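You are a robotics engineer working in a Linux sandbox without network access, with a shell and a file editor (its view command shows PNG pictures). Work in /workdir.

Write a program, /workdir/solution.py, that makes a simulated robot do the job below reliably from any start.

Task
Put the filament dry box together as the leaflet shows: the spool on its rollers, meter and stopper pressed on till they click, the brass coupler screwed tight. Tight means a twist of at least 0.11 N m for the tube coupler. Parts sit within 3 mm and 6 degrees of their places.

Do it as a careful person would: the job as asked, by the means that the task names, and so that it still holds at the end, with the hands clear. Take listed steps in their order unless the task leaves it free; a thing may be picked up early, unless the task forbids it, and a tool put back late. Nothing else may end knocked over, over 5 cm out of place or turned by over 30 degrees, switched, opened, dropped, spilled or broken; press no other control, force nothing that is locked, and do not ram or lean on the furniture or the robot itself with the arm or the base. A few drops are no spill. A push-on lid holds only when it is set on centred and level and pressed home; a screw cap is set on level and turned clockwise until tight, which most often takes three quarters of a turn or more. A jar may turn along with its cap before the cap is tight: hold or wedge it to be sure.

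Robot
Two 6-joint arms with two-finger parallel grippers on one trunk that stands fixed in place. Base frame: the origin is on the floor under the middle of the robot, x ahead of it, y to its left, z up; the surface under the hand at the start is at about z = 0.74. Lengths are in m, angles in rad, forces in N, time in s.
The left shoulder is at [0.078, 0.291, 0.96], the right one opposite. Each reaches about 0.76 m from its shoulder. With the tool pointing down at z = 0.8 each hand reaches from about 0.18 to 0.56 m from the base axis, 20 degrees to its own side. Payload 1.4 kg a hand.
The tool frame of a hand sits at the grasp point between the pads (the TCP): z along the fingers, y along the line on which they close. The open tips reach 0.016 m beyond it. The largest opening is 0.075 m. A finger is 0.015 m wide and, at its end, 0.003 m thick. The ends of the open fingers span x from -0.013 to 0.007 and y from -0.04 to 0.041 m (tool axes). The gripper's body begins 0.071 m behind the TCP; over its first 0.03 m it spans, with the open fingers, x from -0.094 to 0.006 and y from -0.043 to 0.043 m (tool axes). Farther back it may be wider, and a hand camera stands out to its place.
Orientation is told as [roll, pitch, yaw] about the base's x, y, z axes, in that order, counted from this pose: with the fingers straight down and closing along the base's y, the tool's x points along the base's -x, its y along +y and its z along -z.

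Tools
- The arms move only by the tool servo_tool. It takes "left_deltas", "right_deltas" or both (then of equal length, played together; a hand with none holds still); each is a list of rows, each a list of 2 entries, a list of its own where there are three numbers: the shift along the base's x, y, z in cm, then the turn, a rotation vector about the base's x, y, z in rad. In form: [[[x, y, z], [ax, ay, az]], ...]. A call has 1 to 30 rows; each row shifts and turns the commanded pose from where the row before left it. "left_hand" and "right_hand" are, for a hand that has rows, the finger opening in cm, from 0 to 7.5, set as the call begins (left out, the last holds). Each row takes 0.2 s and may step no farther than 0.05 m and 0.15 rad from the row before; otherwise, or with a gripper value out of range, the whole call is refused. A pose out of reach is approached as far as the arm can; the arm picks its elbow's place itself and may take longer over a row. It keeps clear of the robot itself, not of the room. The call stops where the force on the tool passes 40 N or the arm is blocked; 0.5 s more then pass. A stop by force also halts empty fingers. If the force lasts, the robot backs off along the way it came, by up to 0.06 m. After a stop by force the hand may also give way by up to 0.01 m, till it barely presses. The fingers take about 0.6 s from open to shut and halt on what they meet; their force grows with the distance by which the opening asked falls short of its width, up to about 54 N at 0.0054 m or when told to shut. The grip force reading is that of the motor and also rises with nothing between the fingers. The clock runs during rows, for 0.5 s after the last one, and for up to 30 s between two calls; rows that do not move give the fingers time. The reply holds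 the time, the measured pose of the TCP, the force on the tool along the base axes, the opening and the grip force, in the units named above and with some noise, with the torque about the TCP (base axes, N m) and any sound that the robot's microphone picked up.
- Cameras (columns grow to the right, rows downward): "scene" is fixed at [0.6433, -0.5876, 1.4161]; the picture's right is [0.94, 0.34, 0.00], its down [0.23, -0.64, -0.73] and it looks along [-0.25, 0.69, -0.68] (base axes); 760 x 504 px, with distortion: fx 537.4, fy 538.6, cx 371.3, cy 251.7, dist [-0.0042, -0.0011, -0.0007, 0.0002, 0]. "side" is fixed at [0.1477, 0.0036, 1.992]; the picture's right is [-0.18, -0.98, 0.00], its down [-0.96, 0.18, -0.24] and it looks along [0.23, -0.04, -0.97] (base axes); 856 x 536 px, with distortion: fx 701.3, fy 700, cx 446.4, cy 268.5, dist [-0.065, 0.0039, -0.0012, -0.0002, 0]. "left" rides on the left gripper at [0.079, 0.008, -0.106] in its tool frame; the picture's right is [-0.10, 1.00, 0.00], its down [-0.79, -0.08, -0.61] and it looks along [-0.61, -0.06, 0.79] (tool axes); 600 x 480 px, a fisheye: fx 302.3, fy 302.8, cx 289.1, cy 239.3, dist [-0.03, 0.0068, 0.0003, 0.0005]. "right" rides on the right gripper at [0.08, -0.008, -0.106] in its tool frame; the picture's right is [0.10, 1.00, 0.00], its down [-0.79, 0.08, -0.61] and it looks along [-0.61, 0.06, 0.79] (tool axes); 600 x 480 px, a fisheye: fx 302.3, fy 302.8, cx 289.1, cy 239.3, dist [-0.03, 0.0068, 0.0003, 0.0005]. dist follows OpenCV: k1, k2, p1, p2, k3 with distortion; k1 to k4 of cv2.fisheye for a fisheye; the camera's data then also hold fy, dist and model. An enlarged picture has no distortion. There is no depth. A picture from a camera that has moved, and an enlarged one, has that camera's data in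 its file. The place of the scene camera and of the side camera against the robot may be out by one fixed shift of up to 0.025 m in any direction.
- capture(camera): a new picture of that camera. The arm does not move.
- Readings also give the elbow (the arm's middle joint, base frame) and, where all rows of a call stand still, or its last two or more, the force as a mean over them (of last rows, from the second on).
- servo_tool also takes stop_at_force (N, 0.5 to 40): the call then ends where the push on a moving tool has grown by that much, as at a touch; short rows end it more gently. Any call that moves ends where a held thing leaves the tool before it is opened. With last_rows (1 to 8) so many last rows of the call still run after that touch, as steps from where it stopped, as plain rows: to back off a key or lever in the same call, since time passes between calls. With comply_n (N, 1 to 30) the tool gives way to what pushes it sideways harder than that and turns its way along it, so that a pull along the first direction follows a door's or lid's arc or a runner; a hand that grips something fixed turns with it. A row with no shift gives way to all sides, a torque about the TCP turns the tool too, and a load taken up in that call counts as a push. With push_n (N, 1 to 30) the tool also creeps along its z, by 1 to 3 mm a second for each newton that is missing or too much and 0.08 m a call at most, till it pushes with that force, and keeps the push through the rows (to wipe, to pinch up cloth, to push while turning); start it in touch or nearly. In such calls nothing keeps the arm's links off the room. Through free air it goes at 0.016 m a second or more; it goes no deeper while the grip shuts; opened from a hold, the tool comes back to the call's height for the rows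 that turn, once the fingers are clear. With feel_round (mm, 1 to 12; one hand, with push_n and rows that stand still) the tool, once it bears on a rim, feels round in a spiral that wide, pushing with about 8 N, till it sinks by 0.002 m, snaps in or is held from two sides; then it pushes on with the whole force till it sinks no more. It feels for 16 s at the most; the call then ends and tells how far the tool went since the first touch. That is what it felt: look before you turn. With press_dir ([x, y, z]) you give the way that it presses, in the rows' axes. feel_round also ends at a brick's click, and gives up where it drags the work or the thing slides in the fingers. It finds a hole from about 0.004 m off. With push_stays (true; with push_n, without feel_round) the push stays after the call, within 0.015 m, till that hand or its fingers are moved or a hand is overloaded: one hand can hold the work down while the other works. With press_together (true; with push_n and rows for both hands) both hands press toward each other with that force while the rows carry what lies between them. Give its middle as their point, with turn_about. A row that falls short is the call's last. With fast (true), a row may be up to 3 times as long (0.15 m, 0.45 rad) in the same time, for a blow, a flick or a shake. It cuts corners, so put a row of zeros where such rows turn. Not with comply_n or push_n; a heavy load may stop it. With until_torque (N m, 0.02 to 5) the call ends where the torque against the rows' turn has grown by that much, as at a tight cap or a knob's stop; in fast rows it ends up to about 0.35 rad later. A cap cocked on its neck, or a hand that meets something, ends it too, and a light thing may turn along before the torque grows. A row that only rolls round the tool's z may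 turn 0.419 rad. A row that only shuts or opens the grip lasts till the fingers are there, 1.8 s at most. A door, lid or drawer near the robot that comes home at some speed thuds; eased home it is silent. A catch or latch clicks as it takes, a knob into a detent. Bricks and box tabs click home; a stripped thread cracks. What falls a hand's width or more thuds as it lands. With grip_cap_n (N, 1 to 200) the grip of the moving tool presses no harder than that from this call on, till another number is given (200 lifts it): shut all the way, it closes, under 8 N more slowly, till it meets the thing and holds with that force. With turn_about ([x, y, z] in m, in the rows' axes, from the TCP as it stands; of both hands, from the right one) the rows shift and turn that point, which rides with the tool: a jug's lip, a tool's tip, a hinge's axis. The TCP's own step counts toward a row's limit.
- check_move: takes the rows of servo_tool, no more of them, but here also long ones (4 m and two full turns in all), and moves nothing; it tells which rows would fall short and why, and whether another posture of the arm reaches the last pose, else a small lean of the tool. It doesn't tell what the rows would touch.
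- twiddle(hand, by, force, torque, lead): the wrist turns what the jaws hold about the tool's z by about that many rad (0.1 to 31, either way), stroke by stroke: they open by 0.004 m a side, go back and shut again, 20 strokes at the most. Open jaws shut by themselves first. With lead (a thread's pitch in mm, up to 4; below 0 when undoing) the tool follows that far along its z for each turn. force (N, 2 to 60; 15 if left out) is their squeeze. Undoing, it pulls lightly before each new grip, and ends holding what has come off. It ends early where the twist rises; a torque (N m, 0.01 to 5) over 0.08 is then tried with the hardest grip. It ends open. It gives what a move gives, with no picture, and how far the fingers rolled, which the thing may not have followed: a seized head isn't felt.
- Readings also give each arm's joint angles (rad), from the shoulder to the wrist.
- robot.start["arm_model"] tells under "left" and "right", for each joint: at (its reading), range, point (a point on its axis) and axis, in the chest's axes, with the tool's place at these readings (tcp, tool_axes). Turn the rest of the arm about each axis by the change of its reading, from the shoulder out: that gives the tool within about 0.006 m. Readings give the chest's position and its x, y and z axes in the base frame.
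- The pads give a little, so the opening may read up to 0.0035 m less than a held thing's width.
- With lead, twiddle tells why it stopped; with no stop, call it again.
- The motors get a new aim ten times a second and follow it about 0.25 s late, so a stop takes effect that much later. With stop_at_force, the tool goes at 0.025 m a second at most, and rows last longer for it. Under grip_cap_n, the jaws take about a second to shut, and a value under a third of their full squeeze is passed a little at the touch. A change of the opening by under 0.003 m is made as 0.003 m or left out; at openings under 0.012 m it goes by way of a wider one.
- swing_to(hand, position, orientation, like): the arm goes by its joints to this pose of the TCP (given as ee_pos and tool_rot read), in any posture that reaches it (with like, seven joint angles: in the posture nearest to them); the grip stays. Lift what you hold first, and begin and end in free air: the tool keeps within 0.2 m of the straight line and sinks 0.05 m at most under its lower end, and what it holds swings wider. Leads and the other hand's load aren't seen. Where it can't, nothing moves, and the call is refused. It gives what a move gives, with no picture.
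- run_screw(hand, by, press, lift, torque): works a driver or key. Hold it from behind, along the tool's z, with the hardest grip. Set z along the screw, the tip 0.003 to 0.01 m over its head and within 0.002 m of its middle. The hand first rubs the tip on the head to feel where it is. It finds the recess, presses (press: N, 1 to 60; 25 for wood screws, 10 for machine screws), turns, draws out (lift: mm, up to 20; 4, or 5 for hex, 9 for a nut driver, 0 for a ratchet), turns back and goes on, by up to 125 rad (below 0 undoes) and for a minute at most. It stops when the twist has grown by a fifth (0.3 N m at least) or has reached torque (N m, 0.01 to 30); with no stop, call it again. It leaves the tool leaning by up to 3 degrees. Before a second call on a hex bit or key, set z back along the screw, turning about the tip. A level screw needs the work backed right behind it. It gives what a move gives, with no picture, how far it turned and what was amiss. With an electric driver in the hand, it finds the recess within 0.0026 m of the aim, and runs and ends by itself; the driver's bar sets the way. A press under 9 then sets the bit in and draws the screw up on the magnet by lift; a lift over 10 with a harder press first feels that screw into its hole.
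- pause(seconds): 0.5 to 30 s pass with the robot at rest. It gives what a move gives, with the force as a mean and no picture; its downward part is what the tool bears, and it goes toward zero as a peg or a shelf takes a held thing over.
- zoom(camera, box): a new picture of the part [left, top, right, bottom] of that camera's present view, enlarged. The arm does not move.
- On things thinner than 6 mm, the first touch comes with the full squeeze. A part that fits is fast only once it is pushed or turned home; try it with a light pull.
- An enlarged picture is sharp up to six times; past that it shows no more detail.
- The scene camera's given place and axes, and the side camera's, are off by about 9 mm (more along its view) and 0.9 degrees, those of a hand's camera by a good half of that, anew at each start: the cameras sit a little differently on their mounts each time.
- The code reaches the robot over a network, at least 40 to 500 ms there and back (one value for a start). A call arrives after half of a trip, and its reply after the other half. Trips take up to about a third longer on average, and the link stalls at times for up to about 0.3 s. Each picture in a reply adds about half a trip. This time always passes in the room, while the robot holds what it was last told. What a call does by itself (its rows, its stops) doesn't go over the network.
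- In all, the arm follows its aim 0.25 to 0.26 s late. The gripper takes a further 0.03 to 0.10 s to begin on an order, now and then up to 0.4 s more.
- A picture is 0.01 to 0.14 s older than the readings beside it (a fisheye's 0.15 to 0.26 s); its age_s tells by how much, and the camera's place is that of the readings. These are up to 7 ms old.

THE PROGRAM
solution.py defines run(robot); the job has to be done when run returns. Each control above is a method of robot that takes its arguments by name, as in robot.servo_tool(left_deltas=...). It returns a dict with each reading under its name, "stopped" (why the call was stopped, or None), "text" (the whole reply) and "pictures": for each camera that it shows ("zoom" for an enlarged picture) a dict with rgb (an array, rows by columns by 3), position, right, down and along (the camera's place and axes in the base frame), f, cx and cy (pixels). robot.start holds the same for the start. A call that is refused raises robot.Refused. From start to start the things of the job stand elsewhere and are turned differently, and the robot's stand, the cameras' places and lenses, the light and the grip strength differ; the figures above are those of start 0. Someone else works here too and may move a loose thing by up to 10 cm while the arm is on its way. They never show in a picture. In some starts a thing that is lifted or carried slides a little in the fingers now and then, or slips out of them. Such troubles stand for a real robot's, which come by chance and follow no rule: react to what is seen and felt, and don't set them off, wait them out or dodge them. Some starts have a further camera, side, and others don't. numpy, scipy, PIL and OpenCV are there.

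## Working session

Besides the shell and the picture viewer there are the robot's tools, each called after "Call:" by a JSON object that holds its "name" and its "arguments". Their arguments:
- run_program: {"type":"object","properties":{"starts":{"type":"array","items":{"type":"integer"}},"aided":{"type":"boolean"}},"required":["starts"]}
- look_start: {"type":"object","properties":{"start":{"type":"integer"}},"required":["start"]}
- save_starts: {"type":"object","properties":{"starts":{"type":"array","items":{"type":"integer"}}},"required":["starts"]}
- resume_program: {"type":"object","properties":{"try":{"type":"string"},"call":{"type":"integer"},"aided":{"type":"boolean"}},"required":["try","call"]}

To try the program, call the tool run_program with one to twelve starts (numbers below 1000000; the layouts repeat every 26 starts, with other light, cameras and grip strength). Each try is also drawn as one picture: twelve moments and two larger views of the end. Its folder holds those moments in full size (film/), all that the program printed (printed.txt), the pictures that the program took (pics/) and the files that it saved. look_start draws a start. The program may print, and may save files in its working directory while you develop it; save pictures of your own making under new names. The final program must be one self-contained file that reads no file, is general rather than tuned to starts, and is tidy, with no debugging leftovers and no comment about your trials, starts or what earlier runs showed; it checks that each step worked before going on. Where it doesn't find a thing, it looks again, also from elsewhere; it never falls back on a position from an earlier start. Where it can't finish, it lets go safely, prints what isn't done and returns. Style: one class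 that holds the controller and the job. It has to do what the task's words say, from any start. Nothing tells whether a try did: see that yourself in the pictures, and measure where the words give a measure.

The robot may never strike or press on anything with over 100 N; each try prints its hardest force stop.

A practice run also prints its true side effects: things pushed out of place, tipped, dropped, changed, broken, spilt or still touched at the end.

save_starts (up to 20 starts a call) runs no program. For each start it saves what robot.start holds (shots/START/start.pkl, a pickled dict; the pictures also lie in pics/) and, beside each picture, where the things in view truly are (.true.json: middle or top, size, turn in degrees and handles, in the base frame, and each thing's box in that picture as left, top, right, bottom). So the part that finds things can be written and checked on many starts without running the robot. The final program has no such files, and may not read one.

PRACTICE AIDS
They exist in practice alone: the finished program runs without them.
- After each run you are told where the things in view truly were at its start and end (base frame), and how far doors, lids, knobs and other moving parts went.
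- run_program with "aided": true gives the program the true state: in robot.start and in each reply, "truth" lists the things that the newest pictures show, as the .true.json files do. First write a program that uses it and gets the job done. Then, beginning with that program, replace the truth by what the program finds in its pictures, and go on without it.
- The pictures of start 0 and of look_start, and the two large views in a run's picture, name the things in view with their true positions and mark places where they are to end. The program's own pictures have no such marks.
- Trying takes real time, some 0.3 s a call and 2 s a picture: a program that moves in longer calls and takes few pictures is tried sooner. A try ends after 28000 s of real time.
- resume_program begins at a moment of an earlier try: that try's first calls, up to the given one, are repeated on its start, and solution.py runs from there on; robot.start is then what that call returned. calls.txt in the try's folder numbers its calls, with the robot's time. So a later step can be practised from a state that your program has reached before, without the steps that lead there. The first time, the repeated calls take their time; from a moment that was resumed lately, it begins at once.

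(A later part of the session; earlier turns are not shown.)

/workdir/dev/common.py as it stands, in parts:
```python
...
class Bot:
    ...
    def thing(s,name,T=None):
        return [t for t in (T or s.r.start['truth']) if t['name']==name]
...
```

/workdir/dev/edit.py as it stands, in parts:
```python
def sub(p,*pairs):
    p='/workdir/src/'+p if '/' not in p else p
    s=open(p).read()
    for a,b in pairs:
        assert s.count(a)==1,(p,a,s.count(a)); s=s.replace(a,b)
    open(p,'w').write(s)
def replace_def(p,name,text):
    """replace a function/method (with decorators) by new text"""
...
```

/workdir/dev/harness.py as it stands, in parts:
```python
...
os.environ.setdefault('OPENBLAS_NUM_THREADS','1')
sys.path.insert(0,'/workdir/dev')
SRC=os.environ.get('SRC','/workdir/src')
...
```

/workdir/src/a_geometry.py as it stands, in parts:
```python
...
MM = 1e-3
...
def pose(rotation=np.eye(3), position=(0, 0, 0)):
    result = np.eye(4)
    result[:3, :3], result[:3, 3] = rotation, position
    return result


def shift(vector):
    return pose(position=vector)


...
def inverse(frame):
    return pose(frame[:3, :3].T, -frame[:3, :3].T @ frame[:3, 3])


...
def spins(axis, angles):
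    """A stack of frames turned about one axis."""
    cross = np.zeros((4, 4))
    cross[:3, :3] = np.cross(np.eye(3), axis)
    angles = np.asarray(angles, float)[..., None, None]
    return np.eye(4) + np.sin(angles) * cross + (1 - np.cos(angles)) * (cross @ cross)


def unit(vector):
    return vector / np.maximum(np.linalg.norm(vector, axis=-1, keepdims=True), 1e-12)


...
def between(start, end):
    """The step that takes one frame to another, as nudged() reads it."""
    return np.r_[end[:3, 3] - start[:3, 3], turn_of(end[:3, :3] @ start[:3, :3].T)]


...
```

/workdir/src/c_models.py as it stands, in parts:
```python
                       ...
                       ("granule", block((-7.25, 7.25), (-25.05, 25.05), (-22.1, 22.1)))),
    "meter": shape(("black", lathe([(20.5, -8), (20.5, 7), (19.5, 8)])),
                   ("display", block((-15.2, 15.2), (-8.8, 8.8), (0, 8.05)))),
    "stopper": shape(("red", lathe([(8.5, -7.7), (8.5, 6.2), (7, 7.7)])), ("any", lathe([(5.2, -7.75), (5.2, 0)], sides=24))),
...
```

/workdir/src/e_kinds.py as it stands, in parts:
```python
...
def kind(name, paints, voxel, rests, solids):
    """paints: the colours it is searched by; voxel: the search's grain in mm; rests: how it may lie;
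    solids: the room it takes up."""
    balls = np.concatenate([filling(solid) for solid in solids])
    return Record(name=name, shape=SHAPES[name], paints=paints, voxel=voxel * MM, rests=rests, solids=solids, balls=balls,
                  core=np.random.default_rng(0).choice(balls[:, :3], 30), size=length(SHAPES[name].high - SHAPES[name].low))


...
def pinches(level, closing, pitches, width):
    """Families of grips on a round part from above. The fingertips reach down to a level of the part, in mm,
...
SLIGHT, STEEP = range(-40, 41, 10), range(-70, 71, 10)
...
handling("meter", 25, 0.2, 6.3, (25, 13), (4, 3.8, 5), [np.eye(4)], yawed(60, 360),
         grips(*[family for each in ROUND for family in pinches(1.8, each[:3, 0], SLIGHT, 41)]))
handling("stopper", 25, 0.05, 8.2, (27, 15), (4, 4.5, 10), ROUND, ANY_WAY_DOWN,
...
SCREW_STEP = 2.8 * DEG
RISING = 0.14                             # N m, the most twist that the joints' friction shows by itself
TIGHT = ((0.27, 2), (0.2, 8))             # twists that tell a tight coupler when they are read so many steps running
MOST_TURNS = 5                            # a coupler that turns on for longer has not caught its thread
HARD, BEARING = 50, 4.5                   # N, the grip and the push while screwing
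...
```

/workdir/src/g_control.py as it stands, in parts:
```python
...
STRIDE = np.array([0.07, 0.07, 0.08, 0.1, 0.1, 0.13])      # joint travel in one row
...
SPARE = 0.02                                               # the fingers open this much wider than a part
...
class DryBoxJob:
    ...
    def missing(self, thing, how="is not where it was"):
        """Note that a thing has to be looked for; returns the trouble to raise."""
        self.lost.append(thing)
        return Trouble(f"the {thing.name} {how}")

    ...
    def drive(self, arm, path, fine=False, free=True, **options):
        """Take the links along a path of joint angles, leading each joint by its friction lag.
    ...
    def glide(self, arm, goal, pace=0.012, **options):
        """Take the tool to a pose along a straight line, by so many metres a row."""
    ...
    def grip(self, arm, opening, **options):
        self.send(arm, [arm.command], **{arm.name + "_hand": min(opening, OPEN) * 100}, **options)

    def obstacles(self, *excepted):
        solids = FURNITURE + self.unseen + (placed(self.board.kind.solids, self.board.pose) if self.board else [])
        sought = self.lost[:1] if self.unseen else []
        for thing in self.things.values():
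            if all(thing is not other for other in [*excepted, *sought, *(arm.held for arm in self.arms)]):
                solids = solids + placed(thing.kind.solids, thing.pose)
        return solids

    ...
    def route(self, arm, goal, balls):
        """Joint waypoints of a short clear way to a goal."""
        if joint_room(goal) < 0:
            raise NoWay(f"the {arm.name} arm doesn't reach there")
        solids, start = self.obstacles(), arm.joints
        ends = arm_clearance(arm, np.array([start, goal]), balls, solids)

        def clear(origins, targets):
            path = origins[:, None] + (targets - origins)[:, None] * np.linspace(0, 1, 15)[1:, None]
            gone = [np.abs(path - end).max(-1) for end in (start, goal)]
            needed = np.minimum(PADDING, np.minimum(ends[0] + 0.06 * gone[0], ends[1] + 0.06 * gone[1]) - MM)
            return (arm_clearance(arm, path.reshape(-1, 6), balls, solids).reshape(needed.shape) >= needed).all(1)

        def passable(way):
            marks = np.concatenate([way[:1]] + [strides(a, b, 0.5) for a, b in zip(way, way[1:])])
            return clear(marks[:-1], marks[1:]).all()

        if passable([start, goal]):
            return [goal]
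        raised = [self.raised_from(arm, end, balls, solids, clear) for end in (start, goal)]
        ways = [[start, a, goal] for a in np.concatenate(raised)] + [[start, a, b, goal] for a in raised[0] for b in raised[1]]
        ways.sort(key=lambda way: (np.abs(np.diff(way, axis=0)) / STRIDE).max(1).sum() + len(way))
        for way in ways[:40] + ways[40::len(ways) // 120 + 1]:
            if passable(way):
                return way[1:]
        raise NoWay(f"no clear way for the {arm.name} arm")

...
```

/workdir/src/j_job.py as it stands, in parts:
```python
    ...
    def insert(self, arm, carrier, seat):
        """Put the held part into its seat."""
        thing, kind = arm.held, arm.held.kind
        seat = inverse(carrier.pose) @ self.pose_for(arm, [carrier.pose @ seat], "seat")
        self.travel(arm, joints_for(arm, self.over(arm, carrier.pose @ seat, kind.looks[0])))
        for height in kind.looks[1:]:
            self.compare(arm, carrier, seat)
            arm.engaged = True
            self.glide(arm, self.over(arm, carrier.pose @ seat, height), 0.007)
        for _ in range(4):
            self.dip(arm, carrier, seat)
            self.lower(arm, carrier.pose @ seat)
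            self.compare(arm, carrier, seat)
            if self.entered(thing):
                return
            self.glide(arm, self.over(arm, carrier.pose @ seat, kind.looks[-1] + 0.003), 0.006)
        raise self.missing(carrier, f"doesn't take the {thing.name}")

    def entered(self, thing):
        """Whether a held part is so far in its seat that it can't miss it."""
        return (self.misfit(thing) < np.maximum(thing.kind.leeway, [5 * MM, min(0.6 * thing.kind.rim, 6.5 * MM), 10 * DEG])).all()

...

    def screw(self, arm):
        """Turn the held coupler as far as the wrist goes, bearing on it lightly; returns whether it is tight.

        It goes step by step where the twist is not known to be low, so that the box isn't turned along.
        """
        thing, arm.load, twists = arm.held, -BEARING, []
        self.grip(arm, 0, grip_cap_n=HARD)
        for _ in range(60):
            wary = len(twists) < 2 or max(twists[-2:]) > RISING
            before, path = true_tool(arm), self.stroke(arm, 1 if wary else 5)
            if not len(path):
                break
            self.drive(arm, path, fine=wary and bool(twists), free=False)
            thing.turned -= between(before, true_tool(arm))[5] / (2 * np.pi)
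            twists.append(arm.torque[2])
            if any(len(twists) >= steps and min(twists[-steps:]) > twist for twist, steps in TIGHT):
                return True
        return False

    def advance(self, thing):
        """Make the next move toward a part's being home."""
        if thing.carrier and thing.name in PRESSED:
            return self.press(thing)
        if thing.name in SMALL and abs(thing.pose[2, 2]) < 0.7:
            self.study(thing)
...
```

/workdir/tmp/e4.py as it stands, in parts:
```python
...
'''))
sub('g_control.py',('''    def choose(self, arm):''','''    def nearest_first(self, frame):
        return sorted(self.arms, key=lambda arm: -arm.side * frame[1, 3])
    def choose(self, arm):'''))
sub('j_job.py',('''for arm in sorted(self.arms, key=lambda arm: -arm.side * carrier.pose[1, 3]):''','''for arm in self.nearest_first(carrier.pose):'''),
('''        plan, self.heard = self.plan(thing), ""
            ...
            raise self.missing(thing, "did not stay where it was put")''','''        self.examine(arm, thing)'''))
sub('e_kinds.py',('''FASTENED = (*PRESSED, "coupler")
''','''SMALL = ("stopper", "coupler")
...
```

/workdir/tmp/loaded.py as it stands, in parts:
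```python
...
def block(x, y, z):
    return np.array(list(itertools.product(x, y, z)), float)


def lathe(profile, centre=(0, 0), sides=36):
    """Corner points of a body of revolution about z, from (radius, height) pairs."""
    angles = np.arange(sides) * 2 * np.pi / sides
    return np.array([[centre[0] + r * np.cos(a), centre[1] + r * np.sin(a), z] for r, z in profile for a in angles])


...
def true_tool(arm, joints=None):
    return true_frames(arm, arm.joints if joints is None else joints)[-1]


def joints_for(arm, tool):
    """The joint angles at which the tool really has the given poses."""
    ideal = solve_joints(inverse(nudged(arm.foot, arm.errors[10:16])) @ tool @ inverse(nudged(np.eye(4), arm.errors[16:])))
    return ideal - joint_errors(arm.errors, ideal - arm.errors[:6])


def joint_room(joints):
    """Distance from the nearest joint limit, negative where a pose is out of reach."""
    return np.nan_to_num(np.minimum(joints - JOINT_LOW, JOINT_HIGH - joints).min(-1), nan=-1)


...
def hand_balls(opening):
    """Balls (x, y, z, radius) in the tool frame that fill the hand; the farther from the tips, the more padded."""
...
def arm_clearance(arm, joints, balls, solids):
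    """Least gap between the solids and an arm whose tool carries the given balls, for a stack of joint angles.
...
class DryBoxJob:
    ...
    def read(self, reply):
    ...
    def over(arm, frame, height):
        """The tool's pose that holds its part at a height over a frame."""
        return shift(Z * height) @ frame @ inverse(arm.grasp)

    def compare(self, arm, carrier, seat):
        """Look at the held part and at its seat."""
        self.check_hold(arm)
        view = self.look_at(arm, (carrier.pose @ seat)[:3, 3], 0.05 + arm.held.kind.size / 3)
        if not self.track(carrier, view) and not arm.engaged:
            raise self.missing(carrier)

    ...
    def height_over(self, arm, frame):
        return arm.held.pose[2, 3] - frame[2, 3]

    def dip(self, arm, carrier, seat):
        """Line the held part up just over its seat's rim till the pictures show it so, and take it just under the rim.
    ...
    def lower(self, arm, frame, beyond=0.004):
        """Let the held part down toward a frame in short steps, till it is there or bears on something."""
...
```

```bash
cd /workdir; cat > tmp/ed1.py <<'EOF'
import sys; sys.path.insert(0,'/workdir/dev')
from edit import *
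replace_def('j_job.py','stroke','''
    def stroke(self, arm):
        """The tool's poses, step by step, that turn the held coupler clockwise as far as there is room."""
        axis = shift(arm.held.pose[:3, 3])
        tools = axis @ spins(Z, -np.arange(0, 4, SCREW_STEP)) @ inverse(axis) @ true_tool(arm)
        path = joints_for(arm, tools)
        free = (joint_room(path[1:]) > 0.02) & (np.abs(np.diff(path, axis=0)).max(1) < 2.5 * SCREW_STEP)
        free[free] = arm_clearance(arm, path[1:][free], hand_balls(arm.width + SPARE / 2), self.obstacles()) > -0.003
        return tools[1:1 + np.append(free, False).argmin()]
''')
replace_def('j_job.py','screw','''
    def screw(self, arm):
        """Turn the held coupler, bearing on it lightly, till it resists or the wrist is at its end; returns whether it is tight.

        It goes step by step where the twist is not known to be low, so that the box isn't turned along.
        An arm can bind in a long stroke, so the coupler counts as tight only if it resists a fresh grip at once.
        """
        thing, arm.load, twists = arm.held, -BEARING, []
        self.grip(arm, 0, grip_cap_n=HARD)
        tools, done, sunk = self.stroke(arm), 0, 0.0
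        while done < len(tools):
            before, steps = true_tool(arm), 1 if done < 4 or max(twists[-2:]) > RISING else 5
            sunk = min(sunk, before[2, 3] - tools[0, 2, 3])
            path = joints_for(arm, shift(Z * sunk) @ tools[done:done + steps])
            if joint_room(path).min() < 0:
                break
            self.drive(arm, path, free=False)
            done += steps
            thing.turned -= between(before, true_tool(arm))[5] / (2 * np.pi)
            twists.append(arm.torque[2])
            if any(len(twists) >= running and min(twists[-running:]) > twist for twist, running in RESISTING):
                return done <= AT_ONCE
        return False
''')
sub('e_kinds.py',
 ("TIGHT = ((0.27, 2), (0.2, 8))             # twists that tell a tight coupler when they are read so many steps running\n",
  "RESISTING = ((0.33, 1), (0.27, 2), (0.2, 8))      # twists that end a stroke when they are read so many steps running\n"
  "AT_ONCE = 12                              # steps within which a tight coupler resists\n"),
 ("pinches(1.8, each[:3, 0], SLIGHT, 41)","pinches(0.5, each[:3, 0], SLIGHT, 41)"))
sub('c_models.py',
 ("lathe([(20.5, -8), (20.5, 7), (19.5, 8)])","lathe([(20.35, -8), (20.35, 7), (19.35, 8)])"),
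 ("block((-15.2, 15.2), (-8.8, 8.8), (0, 8.05))","block((-15.1, 15.1), (-8.75, 8.75), (0, 8.05))"))
sub('j_job.py',
 ("""        for _ in range(4):
            self.dip(arm, carrier, seat)
            self.lower(arm, carrier.pose @ seat)
            self.compare(arm, carrier, seat)
            if self.entered(thing):
                return
            self.glide(arm, self.over(arm, carrier.pose @ seat, kind.looks[-1] + 0.003), 0.006)
        raise self.missing(carrier, f"doesn't take the {thing.name}")
""","""        aim = seat
        for misses in range(5):
            self.dip(arm, carrier, aim)
            self.lower(arm, carrier.pose @ aim)
            self.compare(arm, carrier, seat)
            if self.entered(thing):
                return
            if misses:
                aim = inverse(carrier.pose) @ shift(self.error_of_sight(arm, carrier.pose @ seat)) @ carrier.pose @ seat
            self.glide(arm, self.over(arm, carrier.pose @ aim, kind.looks[-1] + 0.003), 0.006)
        raise self.missing(carrier, f"doesn't take the {thing.name}")

    def error_of_sight(self, arm, seat):
        \"\"\"How far along the line of sight a part is misjudged that rests on its seat's rim, by the height that it seems to have.\"\"\"
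        ray = unit(arm.held.pose[:3, 3] - (true_tool(arm) @ arm.mount)[:3, 3])
        return ray * np.clip((self.height_over(arm, seat) - arm.held.kind.rim) * ray[2] / (ray[2] ** 2 + 0.05), -3.5 * MM, 3.5 * MM)
"""))
sub('g_control.py',
 ("""        ways.sort(key=lambda way: (np.abs(np.diff(way, axis=0)) / STRIDE).max(1).sum() + len(way))
""","""        ways.sort(key=lambda way: (np.abs(np.diff(way, axis=0)) / STRIDE).max(1).sum() + len(way)
                  + (0 if arm.held is None else 100 * true_tool(arm, np.array(way))[:, 2, 3].max()))
"""),
 ('"""Joint waypoints of a short clear way to a goal."""','"""Joint waypoints of a short clear way to a goal; a part is carried low."""'))
EOF
python3 tmp/ed1.py; cat dev/harness.py | head -60; cat src/a_geometry.py | head -30
```

```text
"""dev harness: loads src/*.py, records replies, replays them"""
import sys,os,glob,pickle,time,traceback,shutil
os.environ.setdefault('OPENBLAS_NUM_THREADS','1')
sys.path.insert(0,'/workdir/dev')
SRC=os.environ.get('SRC','/workdir/src')
SOURCE=''.join(open(f).read() for f in sorted(glob.glob(SRC+'/[a-y]*.py')))
def load(text,name):
    open(name,'w').write(text); exec(compile(text,name,'exec'),globals())
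load(SOURCE,os.path.abspath('loaded.py') if '/runs/' in os.getcwd() else '/workdir/tmp/loaded.py')
cv2.setNumThreads(1)
np.set_printoptions(suppress=True,precision=1,linewidth=170)
NAMES={'roller base':'base','clear hood':'hood','sample spool':'spool','spool roller':'roller','desiccant cartridge':'cartridge','humidity meter':'meter','outlet stopper':'stopper','tube coupler':'coupler','dry box leaflet':'leaflet','shirt basket':'basket'}
class Tap:
    """wraps the robot; keeps replies (without pixels) and the newest truth"""
    def __init__(s,robot):
        s.r=robot; s.start=robot.start; s.Refused=robot.Refused; s.log=[]; s.truth={}; s.n=0; s.t=0; s.note(robot.start)
    def note(s,r):
        s.t=r.get('t',s.t); new={}
        for t in r.get('truth') or []:
            if t['name'] in NAMES: new.setdefault(NAMES[t['name']],[]).append(t)
        for k,v in new.items():
            if k in('roller','cartridge') and len(v)<2:
                v=v+sorted(s.truth.get(k,[]),key=lambda t:-length(np.subtract(t['centre'],v[0]['centre'])))[:1]
            s.truth[k]=v
    def __getattr__(s,name):
        def f(**k):
            s.n+=1
            try: r=getattr(s.r,name)(**k)
            except s.Refused as e: s.log.append((name,k,str(e))); raise
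            c=dict(r)
            if 'pictures' in c: c['pictures']={a:{x:y for x,y in p.items() if x!='rgb'} for a,p in c['pictures'].items()}
            s.log.append((name,k,c)); s.note(r); return r
        return f
    def save(s): pickle.dump(dict(start=dict(s.start),log=s.log),open('tape.pkl','wb'))
class Done(BaseException): pass
class Replay:
    class Refused(Exception): pass
    def __init__(s,folder,stop=10**9):
        d=pickle.load(open(folder+'/tape.pkl','rb')); s.start=d['start']; s.log=d['log']; s.i=0; s.folder=folder; s.stop=stop
        s.files=[f for f in sorted(glob.glob(folder+'/pics/*.png'),key=lambda f:int(os.path.basename(f).split('_')[0])) if not os.path.basename(f).startswith('000_')]
        s.files=s.files[-sum(len(r.get('pictures') or {}) for _,_,r in s.log if not isinstance(r,str)):]
    def __getattr__(s,name):
        def f(**k):
            if s.i>=min(len(s.log),s.stop): raise Done('end of tape')
            n,kk,r=s.log[s.i]; s.i+=1
            if n!=name: raise Done(f'diverged at {s.i}: {name} vs {n}')
            if isinstance(r,str): raise s.Refused(r)
            r=dict(r)
            if r.get('pictures'): r['pictures']={a:{**p,'rgb':cv2.imread(s.files.pop(0))[...,::-1].copy()} for a,p in r['pictures'].items()}
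            return r
        return f
def centre_of(thing,frame=None):
    frame=thing.pose if frame is None else frame
    return carry(frame,thing.kind.shape.centre)
def overlay(view,items,k=1,crop=False):
    im=np.clip(view.rgb.astype(np.float32)*170/np.exp(view.tone[1]),0,255).astype(np.uint8)
    im=cv2.resize(im,None,fx=k,fy=k,interpolation=cv2.INTER_CUBIC); allp=[]
    for n,(model,frame) in enumerate(items):
        pixel=length(carry(frame,model.centre)-view.pose[:3,3])/view.lens['f']
        e=visible_edges(model,frame,view,max(.3*MM,pixel*.5),int(np.clip(length(model.high-model.low)/pixel*k*1.2,60,900)),[it for j,it in enumerate(items) if j!=n])
"""Assemble the filament dry box as its leaflet shows, with two arms and their hand cameras."""
import contextlib
import functools
import itertools
from types import SimpleNamespace as Record

import cv2
import numpy as np
from scipy.spatial import ConvexHull
from scipy.spatial.transform import Rotation

MM = 1e-3
DEG = np.pi / 180
X, Y, Z = np.eye(3)
TABLE, BOARD = 0.74, 0.746      # heights of the table and of the board that the kit lies on


# ---------------------------------------------------------------- poses

def turn(vector):
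    """Rotation matrix of a rotation vector."""
    return cv2.Rodrigues(np.asarray(vector, float))[0]


def turn_of(matrix):
    """Rotation vector of a rotation matrix or pose, or of a stack of them."""
    return Rotation.from_matrix(matrix[..., :3, :3]).as_rotvec()


def pose(rotation=np.eye(3), position=(0, 0, 0)):
```

```bash
cd /workdir; cat > dev/build.sh <<'EOF'
#!/bin/sh
# build the self-contained program
cat /workdir/src/[a-j]*.py > /workdir/tmp/final.py && python3 -c "
import ast;s=open('/workdir/tmp/final.py').read();ast.parse(s);print(len(s.split('\n')),'lines, widest',max(map(len,s.split('\n'))))"
EOF
chmod +x dev/build.sh; dev/build.sh; cp -r src bak/src_031; head -5 runs/030_start25/calls.txt; ls runs/030_start25 | grep -v "^o_" ; cat dev/sum.sh; df -h /workdir | tail -1; du -sh runs
```

```text
2166 lines, widest 140
1 6.3 s servo_tool
2 6.4 s capture
3 10.1 s servo_tool
4 10.2 s zoom
5 11.3 s capture
calls.txt
film
film.png
loaded.py
log.txt
pics
printed.txt
solution.py
state_end.pkl
state_survey.pkl
tape.pkl
#!/bin/bash
# summary of a run: dev/sum.sh 029 [starts]
r=$1; shift; for d in ${@:-$(ls -d runs/${r}_start* | sed 's/.*start//')}; do echo "== $d"; grep -E "TAKE|PRESS|Trying|FIND|INSPECT|Giving|Not done|MOVED|Traceback|Error|put together" runs/${r}_start$d/log.txt | sed -E 's/^\[([0-9]+) [0-9]+s\] +/\1 /; s/ cost ([0-9.]+)( width [0-9]+)? tilt / \1\//; s/TAKE //; s/ to (base|hood)//; s/ left/ L/; s/ right/ R/; s/Trying again: /!! /; s/ from \[\[.*//; s/INSPECT .*,.*/INSP*/; s/cartridge /car/; s/roller /rol/' | cut -c1-90 | uniq -c | sed -E 's/^ +1 //; s/^ +([0-9]+) /\1x /' | paste -sd'|' | cut -c1-${W:-1500}; done
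/dev/vda        252G  6.6G   75G   9% /
4.5G	runs
```

Call:
{"name": "run_program", "arguments": {"starts": [31,46,51,36,34,42,35,27], "aided": true}}

```text
start 31: the program ran to its end; ended at 1164 s after 655 calls; force stops 0; side effects: none; picture: runs/031_start31/film.png
truly, at the start (base frame, m): roller base middle [0.456, 0.033, 0.76], turned 12.0 degrees; spool roller middle [0.299, -0.295, 0.754], turned 42.0 degrees; desiccant cartridge middle [0.311, -0.078, 0.775], turned -109.0 degrees; spool roller middle [0.334, -0.226, 0.759], turned -88.0 degrees; desiccant cartridge middle [0.523, -0.09, 0.775], turned 101.0 degrees; sample spool middle [0.439, -0.247, 0.806], turned 125.0 degrees; clear hood middle [0.417, 0.233, 0.829], turned -19.0 degrees; humidity meter middle [0.282, 0.007, 0.754], turned 152.0 degrees; outlet stopper middle [0.283, 0.262, 0.754], turned -129.0 degrees; tube coupler middle [0.365, 0.121, 0.755], turned 14.0 degrees; dry box kit board middle [0.401, 0.003, 0.743], turned -88.0 degrees; roller rest middle [0.333, -0.195, 0.752], turned -88.0 degrees; folded blue t-shirt middle [0.405, 0.445, 0.771], turned -89.0 degrees; folded blue t-shirt middle [0.415, 0.449, 0.75], turned -91.0 degrees; spool cradle middle [0.489, -0.194, 0.753], turned -88.0 degrees
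truly, at the end (base frame, m): roller base middle [0.455, 0.035, 0.76], turned 11.0 degrees; spool roller middle [0.419, 0.028, 0.768], turned -169.0 degrees; desiccant cartridge middle [0.532, 0.049, 0.783], turned 11.0 degrees; spool roller middle [0.491, 0.043, 0.768], turned 11.0 degrees; desiccant cartridge middle [0.379, 0.019, 0.783], turned -169.0 degrees; sample spool middle [0.455, 0.035, 0.825], turned -169.0 degrees; clear hood middle [0.455, 0.034, 0.837], turned -169.0 degrees; humidity meter middle [0.515, 0.046, 0.905], turned -170.0 degrees; outlet stopper middle [0.405, 0.048, 0.905], turned -147.0 degrees; tube coupler middle [0.383, 0.005, 0.906], turned -174.0 degrees; folded blue t-shirt middle [0.405, 0.445, 0.771], turned -89.0 degrees; folded blue t-shirt middle [0.415, 0.449, 0.75], turned -91.0 degrees; blue t-shirt middle [0.438, -0.499, 0.777], its own corners (two of the hem, then the upper outer ends) [[0.414, -0.528, 0.745], [0.425, -0.469, 0.745], [0.408, -0.41, 0.745], [0.484, -0.545, 0.745]], the middle of its top edge [0.452, -0.472, 0.804], 19% lying open; shirt basket middle [0.43, -0.49, 0.77], turned -90.0 degrees; roller rest middle [0.332, -0.195, 0.752], turned -88.0 degrees

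start 46: the program ran to its end; ended at 1592 s after 760 calls; force stops 0; side effects: none; picture: runs/031_start46/film.png
truly, at the start (base frame, m): roller base middle [0.48, -0.106, 0.76], turned -92.0 degrees; spool roller middle [0.369, -0.269, 0.759], turned -92.0 degrees; desiccant cartridge middle [0.35, 0.109, 0.775], turned -103.0 degrees; spool roller middle [0.354, -0.332, 0.758], turned 1.0 degrees; desiccant cartridge middle [0.362, -0.065, 0.775], turned 97.0 degrees; sample spool middle [0.511, -0.415, 0.802], turned 126.0 degrees; clear hood middle [0.512, 0.091, 0.829], turned 3.0 degrees; humidity meter middle [0.591, -0.174, 0.754], turned 176.0 degrees; outlet stopper middle [0.282, 0.003, 0.748], turned -91.0 degrees; tube coupler middle [0.323, 0.037, 0.755], turned 88.0 degrees; roller rest middle [0.368, -0.298, 0.752], turned -92.0 degrees; folded blue t-shirt middle [0.455, 0.345, 0.771], turned -89.0 degrees; blue t-shirt middle [0.488, -0.602, 0.776], its own corners (two of the hem, then the upper outer ends) [[0.464, -0.629, 0.745], [0.475, -0.571, 0.745], [0.459, -0.511, 0.745], [0.534, -0.646, 0.745]], the middle of its top edge [0.502, -0.576, 0.804], 19% lying open; shirt basket middle [0.48, -0.591, 0.77], turned -90.0 degrees; folded blue t-shirt middle [0.465, 0.35, 0.75], turned -91.0 degrees; dry box kit board middle [0.45, -0.105, 0.743], turned -92.0 degrees
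truly, at the end (base frame, m): roller base middle [0.483, -0.112, 0.76], turned -94.0 degrees; spool roller middle [0.481, -0.149, 0.768], turned -94.0 degrees; desiccant cartridge middle [0.489, -0.035, 0.783], turned -94.0 degrees; spool roller middle [0.485, -0.076, 0.768], turned 86.0 degrees; desiccant cartridge middle [0.478, -0.19, 0.783], turned 86.0 degrees; sample spool middle [0.482, -0.112, 0.825], turned -94.0 degrees; clear hood middle [0.483, -0.113, 0.837], turned -95.0 degrees; humidity meter middle [0.487, -0.051, 0.905], turned -94.0 degrees; outlet stopper middle [0.457, -0.157, 0.905], turned 129.0 degrees; tube coupler middle [0.492, -0.19, 0.906], turned 53.0 degrees; blue t-shirt middle [0.488, -0.602, 0.776], its own corners (two of the hem, then the upper outer ends) [[0.464, -0.629, 0.745], [0.475, -0.571, 0.745], [0.459, -0.511, 0.745], [0.534, -0.647, 0.745]], the middle of its top edge [0.502, -0.576, 0.804], 19% lying open; shirt basket middle [0.48, -0.591, 0.77], turned -90.0 degrees; roller rest middle [0.373, -0.297, 0.752], turned -90.0 degrees; folded blue t-shirt middle [0.455, 0.345, 0.771], turned -89.0 degrees; folded blue t-shirt middle [0.465, 0.35, 0.75], turned -91.0 degrees; spool cradle middle [0.526, -0.292, 0.753], turned -96.0 degrees

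start 51: the program ran to its end; ended at 1408 s after 746 calls; force stops 0; side effects: none; picture: runs/031_start51/film.png
truly, at the start (base frame, m): roller base middle [0.492, -0.097, 0.76], turned -89.0 degrees; spool roller middle [0.433, -0.422, 0.75], turned 38.0 degrees; desiccant cartridge middle [0.597, 0.002, 0.775], turned 78.0 degrees; spool roller middle [0.348, -0.38, 0.754], turned -167.0 degrees; desiccant cartridge middle [0.579, -0.159, 0.775], turned 13.0 degrees; sample spool middle [0.544, -0.297, 0.809], turned -89.0 degrees; clear hood middle [0.485, 0.108, 0.829], turned 1.0 degrees; humidity meter middle [0.3, -0.26, 0.752], turned 30.0 degrees; outlet stopper middle [0.325, 0.16, 0.754], turned 155.0 degrees; tube coupler middle [0.393, -0.205, 0.755], turned 168.0 degrees; dry box kit board middle [0.462, -0.098, 0.743], turned -89.0 degrees; roller rest middle [0.388, -0.293, 0.752], turned -89.0 degrees; folded blue t-shirt middle [0.455, 0.345, 0.771], turned -89.0 degrees; folded blue t-shirt middle [0.465, 0.349, 0.75], turned -91.0 degrees; spool cradle middle [0.544, -0.297, 0.753], turned -89.0 degrees
truly, at the end (base frame, m): roller base middle [0.495, -0.099, 0.76], turned -91.0 degrees; spool roller middle [0.496, -0.063, 0.768], turned 89.0 degrees; desiccant cartridge middle [0.497, -0.021, 0.783], turned 90.0 degrees; spool roller middle [0.495, -0.136, 0.768], turned -91.0 degrees; desiccant cartridge middle [0.493, -0.178, 0.783], turned 89.0 degrees; sample spool middle [0.494, -0.099, 0.825], turned -91.0 degrees; clear hood middle [0.496, -0.098, 0.837], turned -91.0 degrees; humidity meter middle [0.498, -0.037, 0.905], turned -92.0 degrees; outlet stopper middle [0.473, -0.144, 0.905], turned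 63.0 degrees; tube coupler middle [0.51, -0.175, 0.906], turned 16.0 degrees; blue t-shirt middle [0.488, -0.599, 0.777], its own corners (two of the hem, then the upper outer ends) [[0.464, -0.628, 0.745], [0.475, -0.569, 0.745], [0.458, -0.51, 0.745], [0.534, -0.645, 0.745]], the middle of its top edge [0.502, -0.572, 0.804], 19% lying open; shirt basket middle [0.48, -0.59, 0.77], turned -90.0 degrees; roller rest middle [0.388, -0.294, 0.752], turned -89.0 degrees; folded blue t-shirt middle [0.455, 0.345, 0.771], turned -89.0 degrees; folded blue t-shirt middle [0.465, 0.349, 0.75], turned -91.0 degrees; spool cradle middle [0.545, -0.297, 0.753], turned -89.0 degrees

start 36: the program ran to its end; ended at 906 s after 412 calls; force stops 0; side effects: none; picture: runs/031_start36/film.png
truly, at the start (base frame, m): roller base middle [0.487, -0.064, 0.76], turned 120.0 degrees; spool roller middle [0.428, -0.358, 0.754], turned -10.0 degrees; desiccant cartridge middle [0.242, 0.054, 0.772], turned -127.0 degrees; spool roller middle [0.415, -0.236, 0.756], turned -151.0 degrees; desiccant cartridge middle [0.292, -0.149, 0.775], turned -25.0 degrees; sample spool middle [0.49, -0.25, 0.809], turned -90.0 degrees; clear hood middle [0.435, 0.155, 0.829], turned 0.0 degrees; humidity meter middle [0.27, -0.334, 0.754], turned -155.0 degrees; outlet stopper middle [0.245, 0.175, 0.748], turned 94.0 degrees; tube coupler middle [0.458, 0.079, 0.755], turned -166.0 degrees; blue t-shirt middle [0.438, -0.549, 0.777], its own corners (two of the hem, then the upper outer ends) [[0.414, -0.578, 0.745], [0.425, -0.519, 0.745], [0.408, -0.46, 0.745], [0.484, -0.595, 0.745]], the middle of its top edge [0.452, -0.522, 0.804], 19% lying open; shirt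 basket middle [0.43, -0.54, 0.77], turned -90.0 degrees; roller rest middle [0.334, -0.245, 0.752], turned -90.0 degrees; dry box kit board middle [0.41, -0.05, 0.743], turned -90.0 degrees; folded blue t-shirt middle [0.405, 0.395, 0.771], turned -89.0 degrees; folded blue t-shirt middle [0.415, 0.4, 0.75], turned -91.0 degrees
truly, at the end (base frame, m): roller base middle [0.488, -0.063, 0.76], turned 120.0 degrees; spool roller middle [0.505, -0.095, 0.768], turned 120.0 degrees; desiccant cartridge middle [0.45, 0.004, 0.783], turned 120.0 degrees; spool roller middle [0.469, -0.032, 0.768], turned 120.0 degrees; desiccant cartridge middle [0.527, -0.131, 0.783], turned -61.0 degrees; sample spool middle [0.486, -0.064, 0.825], turned 120.0 degrees; clear hood middle [0.489, -0.064, 0.837], turned -61.0 degrees; humidity meter middle [0.27, -0.334, 0.754], turned -155.0 degrees; outlet stopper middle [0.245, 0.175, 0.748], turned 94.0 degrees; tube coupler middle [0.458, 0.079, 0.755], turned -166.0 degrees; folded blue t-shirt middle [0.405, 0.395, 0.771], turned -89.0 degrees; blue t-shirt middle [0.438, -0.549, 0.777], its own corners (two of the hem, then the upper outer ends) [[0.414, -0.578, 0.745], [0.425, -0.519, 0.745], [0.408, -0.46, 0.745], [0.484, -0.595, 0.745]], the middle of its top edge [0.452, -0.522, 0.804], 19% lying open; shirt basket middle [0.43, -0.54, 0.77], turned -90.0 degrees; folded blue t-shirt middle [0.415, 0.4, 0.75], turned -91.0 degrees; roller rest middle [0.334, -0.245, 0.752], turned -90.0 degrees; spool cradle middle [0.491, -0.25, 0.753], turned -90.0 degrees

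start 34: the program ran to its end; ended at 1971 s after 795 calls; force stops 0; side effects: none; picture: runs/031_start34/film.png
truly, at the start (base frame, m): roller base middle [0.385, -0.045, 0.76], turned -88.0 degrees; spool roller middle [0.343, -0.349, 0.753], turned -151.0 degrees; desiccant cartridge middle [0.474, -0.018, 0.775], turned -100.0 degrees; spool roller middle [0.278, -0.387, 0.751], turned 101.0 degrees; desiccant cartridge middle [0.537, -0.189, 0.762], turned 172.0 degrees; sample spool middle [0.433, -0.364, 0.8], turned -79.0 degrees; clear hood middle [0.352, 0.199, 0.829], turned -175.0 degrees; humidity meter middle [0.195, -0.172, 0.752], turned -43.0 degrees; outlet stopper middle [0.184, 0.027, 0.748], turned 101.0 degrees; tube coupler middle [0.219, 0.211, 0.755], turned -39.0 degrees; roller rest middle [0.284, -0.243, 0.752], turned -88.0 degrees; dry box kit board middle [0.355, -0.046, 0.743], turned -88.0 degrees; spool cradle middle [0.44, -0.244, 0.753], turned -88.0 degrees; folded blue t-shirt middle [0.355, 0.395, 0.771], turned -89.0 degrees; folded blue t-shirt middle [0.365, 0.4, 0.75], turned -91.0 degrees; dry box leaflet middle [0.676, -0.023, 0.873], turned -98.0 degrees
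truly, at the end (base frame, m): roller base middle [0.386, -0.045, 0.76], turned -90.0 degrees; spool roller middle [0.386, -0.082, 0.768], turned -90.0 degrees; desiccant cartridge middle [0.387, -0.123, 0.783], turned -90.0 degrees; spool roller middle [0.386, -0.009, 0.768], turned 90.0 degrees; desiccant cartridge middle [0.387, 0.032, 0.783], turned -90.0 degrees; sample spool middle [0.386, -0.045, 0.825], turned 90.0 degrees; clear hood middle [0.386, -0.046, 0.837], turned -91.0 degrees; humidity meter middle [0.387, 0.016, 0.905], turned -93.0 degrees; outlet stopper middle [0.363, -0.092, 0.905], turned 169.0 degrees; tube coupler middle [0.401, -0.122, 0.906], turned 161.0 degrees; folded blue t-shirt middle [0.355, 0.395, 0.771], turned -89.0 degrees; blue t-shirt middle [0.388, -0.552, 0.777], its own corners (two of the hem, then the upper outer ends) [[0.364, -0.58, 0.745], [0.375, -0.521, 0.745], [0.359, -0.462, 0.745], [0.434, -0.598, 0.745]], the middle of its top edge [0.402, -0.525, 0.804], 19% lying open; shirt basket middle [0.38, -0.542, 0.77], turned -90.0 degrees; folded blue t-shirt middle [0.365, 0.4, 0.75], turned -91.0 degrees; roller rest middle [0.284, -0.243, 0.752], turned -88.0 degrees; spool cradle middle [0.44, -0.244, 0.753], turned -88.0 degrees

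start 42: the program ran to its end; ended at 2518 s after 1105 calls; force stops 0; side effects: none; picture: runs/031_start42/film.png
truly, at the start (base frame, m): roller base middle [0.475, -0.106, 0.76], turned -89.0 degrees; spool roller middle [0.372, -0.274, 0.759], turned -89.0 degrees; desiccant cartridge middle [0.344, -0.153, 0.775], turned 2.0 degrees; spool roller middle [0.369, -0.411, 0.754], turned 160.0 degrees; desiccant cartridge middle [0.323, -0.009, 0.775], turned 170.0 degrees; sample spool middle [0.561, -0.437, 0.795], turned 13.0 degrees; clear hood middle [0.466, 0.099, 0.829], turned 1.0 degrees; humidity meter middle [0.57, -0.157, 0.754], turned 127.0 degrees; outlet stopper middle [0.606, -0.048, 0.748], turned 92.0 degrees; tube coupler middle [0.297, -0.126, 0.755], turned -143.0 degrees; roller rest middle [0.373, -0.303, 0.752], turned -89.0 degrees; dry box kit board middle [0.445, -0.107, 0.743], turned -89.0 degrees; spool cradle middle [0.529, -0.305, 0.753], turned -89.0 degrees; folded blue t-shirt middle [0.455, 0.345, 0.771], turned -89.0 degrees; folded blue t-shirt middle [0.465, 0.349, 0.75], turned -91.0 degrees
truly, at the end (base frame, m): roller base middle [0.434, -0.086, 0.76], turned -82.0 degrees; spool roller middle [0.429, -0.05, 0.768], turned -82.0 degrees; desiccant cartridge middle [0.424, -0.009, 0.783], turned -81.0 degrees; spool roller middle [0.44, -0.122, 0.768], turned 98.0 degrees; desiccant cartridge middle [0.446, -0.163, 0.783], turned -82.0 degrees; sample spool middle [0.434, -0.086, 0.825], turned -82.0 degrees; clear hood middle [0.391, 0.1, 0.829], turned -1.0 degrees; humidity meter middle [0.356, -0.215, 0.754], turned 119.0 degrees; outlet stopper middle [0.308, -0.214, 0.755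], turned 179.0 degrees; tube coupler middle [0.298, -0.126, 0.755], turned -143.0 degrees; roller rest middle [0.374, -0.303, 0.752], turned -89.0 degrees; folded blue t-shirt middle [0.455, 0.345, 0.771], turned -89.0 degrees; blue t-shirt middle [0.488, -0.603, 0.776], its own corners (two of the hem, then the upper outer ends) [[0.464, -0.631, 0.745], [0.475, -0.572, 0.745], [0.459, -0.513, 0.745], [0.533, -0.648, 0.745]], the middle of its top edge [0.502, -0.577, 0.804], 19% lying open; shirt basket middle [0.48, -0.593, 0.77], turned -90.0 degrees; folded blue t-shirt middle [0.465, 0.349, 0.75], turned -91.0 degrees; spool cradle middle [0.53, -0.305, 0.753], turned -89.0 degrees

start 35: the program ran to its end; ended at 1573 s after 942 calls; force stops 0; side effects: none; picture: runs/031_start35/film.png
truly, at the start (base frame, m): roller base middle [0.563, 0.04, 0.76], turned -93.0 degrees; spool roller middle [0.434, -0.166, 0.759], turned -90.0 degrees; desiccant cartridge middle [0.655, -0.076, 0.775], turned -87.0 degrees; spool roller middle [0.435, -0.318, 0.75], turned 161.0 degrees; desiccant cartridge middle [0.423, -0.117, 0.775], turned -75.0 degrees; sample spool middle [0.58, -0.335, 0.795], turned -163.0 degrees; clear hood middle [0.52, 0.221, 0.829], turned -10.0 degrees; humidity meter middle [0.381, 0.063, 0.754], turned 11.0 degrees; outlet stopper middle [0.365, -0.018, 0.754], turned 46.0 degrees; tube coupler middle [0.365, 0.158, 0.755], turned 85.0 degrees; roller rest middle [0.434, -0.195, 0.752], turned -90.0 degrees; dry box kit board middle [0.51, 0.0, 0.743], turned -90.0 degrees; spool cradle middle [0.59, -0.2, 0.753], turned -90.0 degrees; folded blue t-shirt middle [0.505, 0.446, 0.771], turned -89.0 degrees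; folded blue t-shirt middle [0.515, 0.45, 0.75], turned -91.0 degrees
truly, at the end (base frame, m): roller base middle [0.574, 0.043, 0.76], turned -90.0 degrees; spool roller middle [0.575, 0.08, 0.768], turned 90.0 degrees; desiccant cartridge middle [0.574, 0.122, 0.783], turned -90.0 degrees; spool roller middle [0.573, 0.007, 0.768], turned 90.0 degrees; desiccant cartridge middle [0.572, -0.035, 0.783], turned -91.0 degrees; sample spool middle [0.573, 0.043, 0.825], turned 90.0 degrees; clear hood middle [0.574, 0.044, 0.837], turned -91.0 degrees; humidity meter middle [0.575, 0.106, 0.905], turned -90.0 degrees; outlet stopper middle [0.552, -0.002, 0.905], turned 152.0 degrees; tube coupler middle [0.589, -0.032, 0.906], turned -11.0 degrees; folded blue t-shirt middle [0.505, 0.446, 0.771], turned -89.0 degrees; folded blue t-shirt middle [0.515, 0.45, 0.75], turned -91.0 degrees; blue t-shirt middle [0.538, -0.502, 0.776], its own corners (two of the hem, then the upper outer ends) [[0.514, -0.53, 0.745], [0.526, -0.471, 0.745], [0.51, -0.412, 0.745], [0.584, -0.547, 0.745]], the middle of its top edge [0.553, -0.475, 0.804], 19% lying open; shirt basket middle [0.531, -0.492, 0.77], turned -90.0 degrees; roller rest middle [0.436, -0.195, 0.752], turned -90.0 degrees

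start 27: the program ran to its end; ended at 1336 s after 717 calls; force stops 0; side effects: none; picture: runs/031_start27/film.png
truly, at the start (base frame, m): roller base middle [0.443, 0.008, 0.76], turned -89.0 degrees; spool roller middle [0.35, -0.192, 0.758], turned 84.0 degrees; desiccant cartridge middle [0.535, -0.031, 0.775], turned -39.0 degrees; spool roller middle [0.363, -0.267, 0.756], turned -100.0 degrees; desiccant cartridge middle [0.218, -0.053, 0.751], turned 44.0 degrees; sample spool middle [0.451, -0.317, 0.8], turned 51.0 degrees; clear hood middle [0.464, 0.2, 0.829], turned -4.0 degrees; humidity meter middle [0.282, 0.122, 0.754], turned -3.0 degrees; outlet stopper middle [0.53, 0.104, 0.754], turned -149.0 degrees; tube coupler middle [0.292, 0.019, 0.755], turned -153.0 degrees; roller rest middle [0.34, -0.189, 0.752], turned -90.0 degrees; dry box kit board middle [0.413, 0.008, 0.743], turned -89.0 degrees; spool cradle middle [0.497, -0.182, 0.753], turned -89.0 degrees; folded blue t-shirt middle [0.405, 0.445, 0.771], turned -89.0 degrees; folded blue t-shirt middle [0.415, 0.45, 0.75], turned -91.0 degrees
truly, at the end (base frame, m): roller base middle [0.447, 0.008, 0.76], turned -90.0 degrees; spool roller middle [0.447, 0.045, 0.768], turned 90.0 degrees; desiccant cartridge middle [0.447, -0.069, 0.783], turned -90.0 degrees; spool roller middle [0.447, -0.028, 0.768], turned -90.0 degrees; desiccant cartridge middle [0.447, 0.086, 0.783], turned 90.0 degrees; sample spool middle [0.449, 0.008, 0.825], turned 90.0 degrees; clear hood middle [0.447, 0.009, 0.837], turned 89.0 degrees; humidity meter middle [0.446, -0.053, 0.905], turned 88.0 degrees; outlet stopper middle [0.469, 0.054, 0.905], turned -150.0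 degrees; tube coupler middle [0.432, 0.085, 0.906], turned 151.0 degrees; folded blue t-shirt middle [0.405, 0.445, 0.771], turned -89.0 degrees; folded blue t-shirt middle [0.415, 0.45, 0.75], turned -91.0 degrees; blue t-shirt middle [0.438, -0.502, 0.777], its own corners (two of the hem, then the upper outer ends) [[0.414, -0.531, 0.745], [0.425, -0.472, 0.745], [0.408, -0.412, 0.745], [0.484, -0.547, 0.745]], the middle of its top edge [0.452, -0.475, 0.804], 19% lying open; shirt basket middle [0.43, -0.492, 0.77], turned -90.0 degrees; roller rest middle [0.34, -0.189, 0.752], turned -90.0 degrees
```

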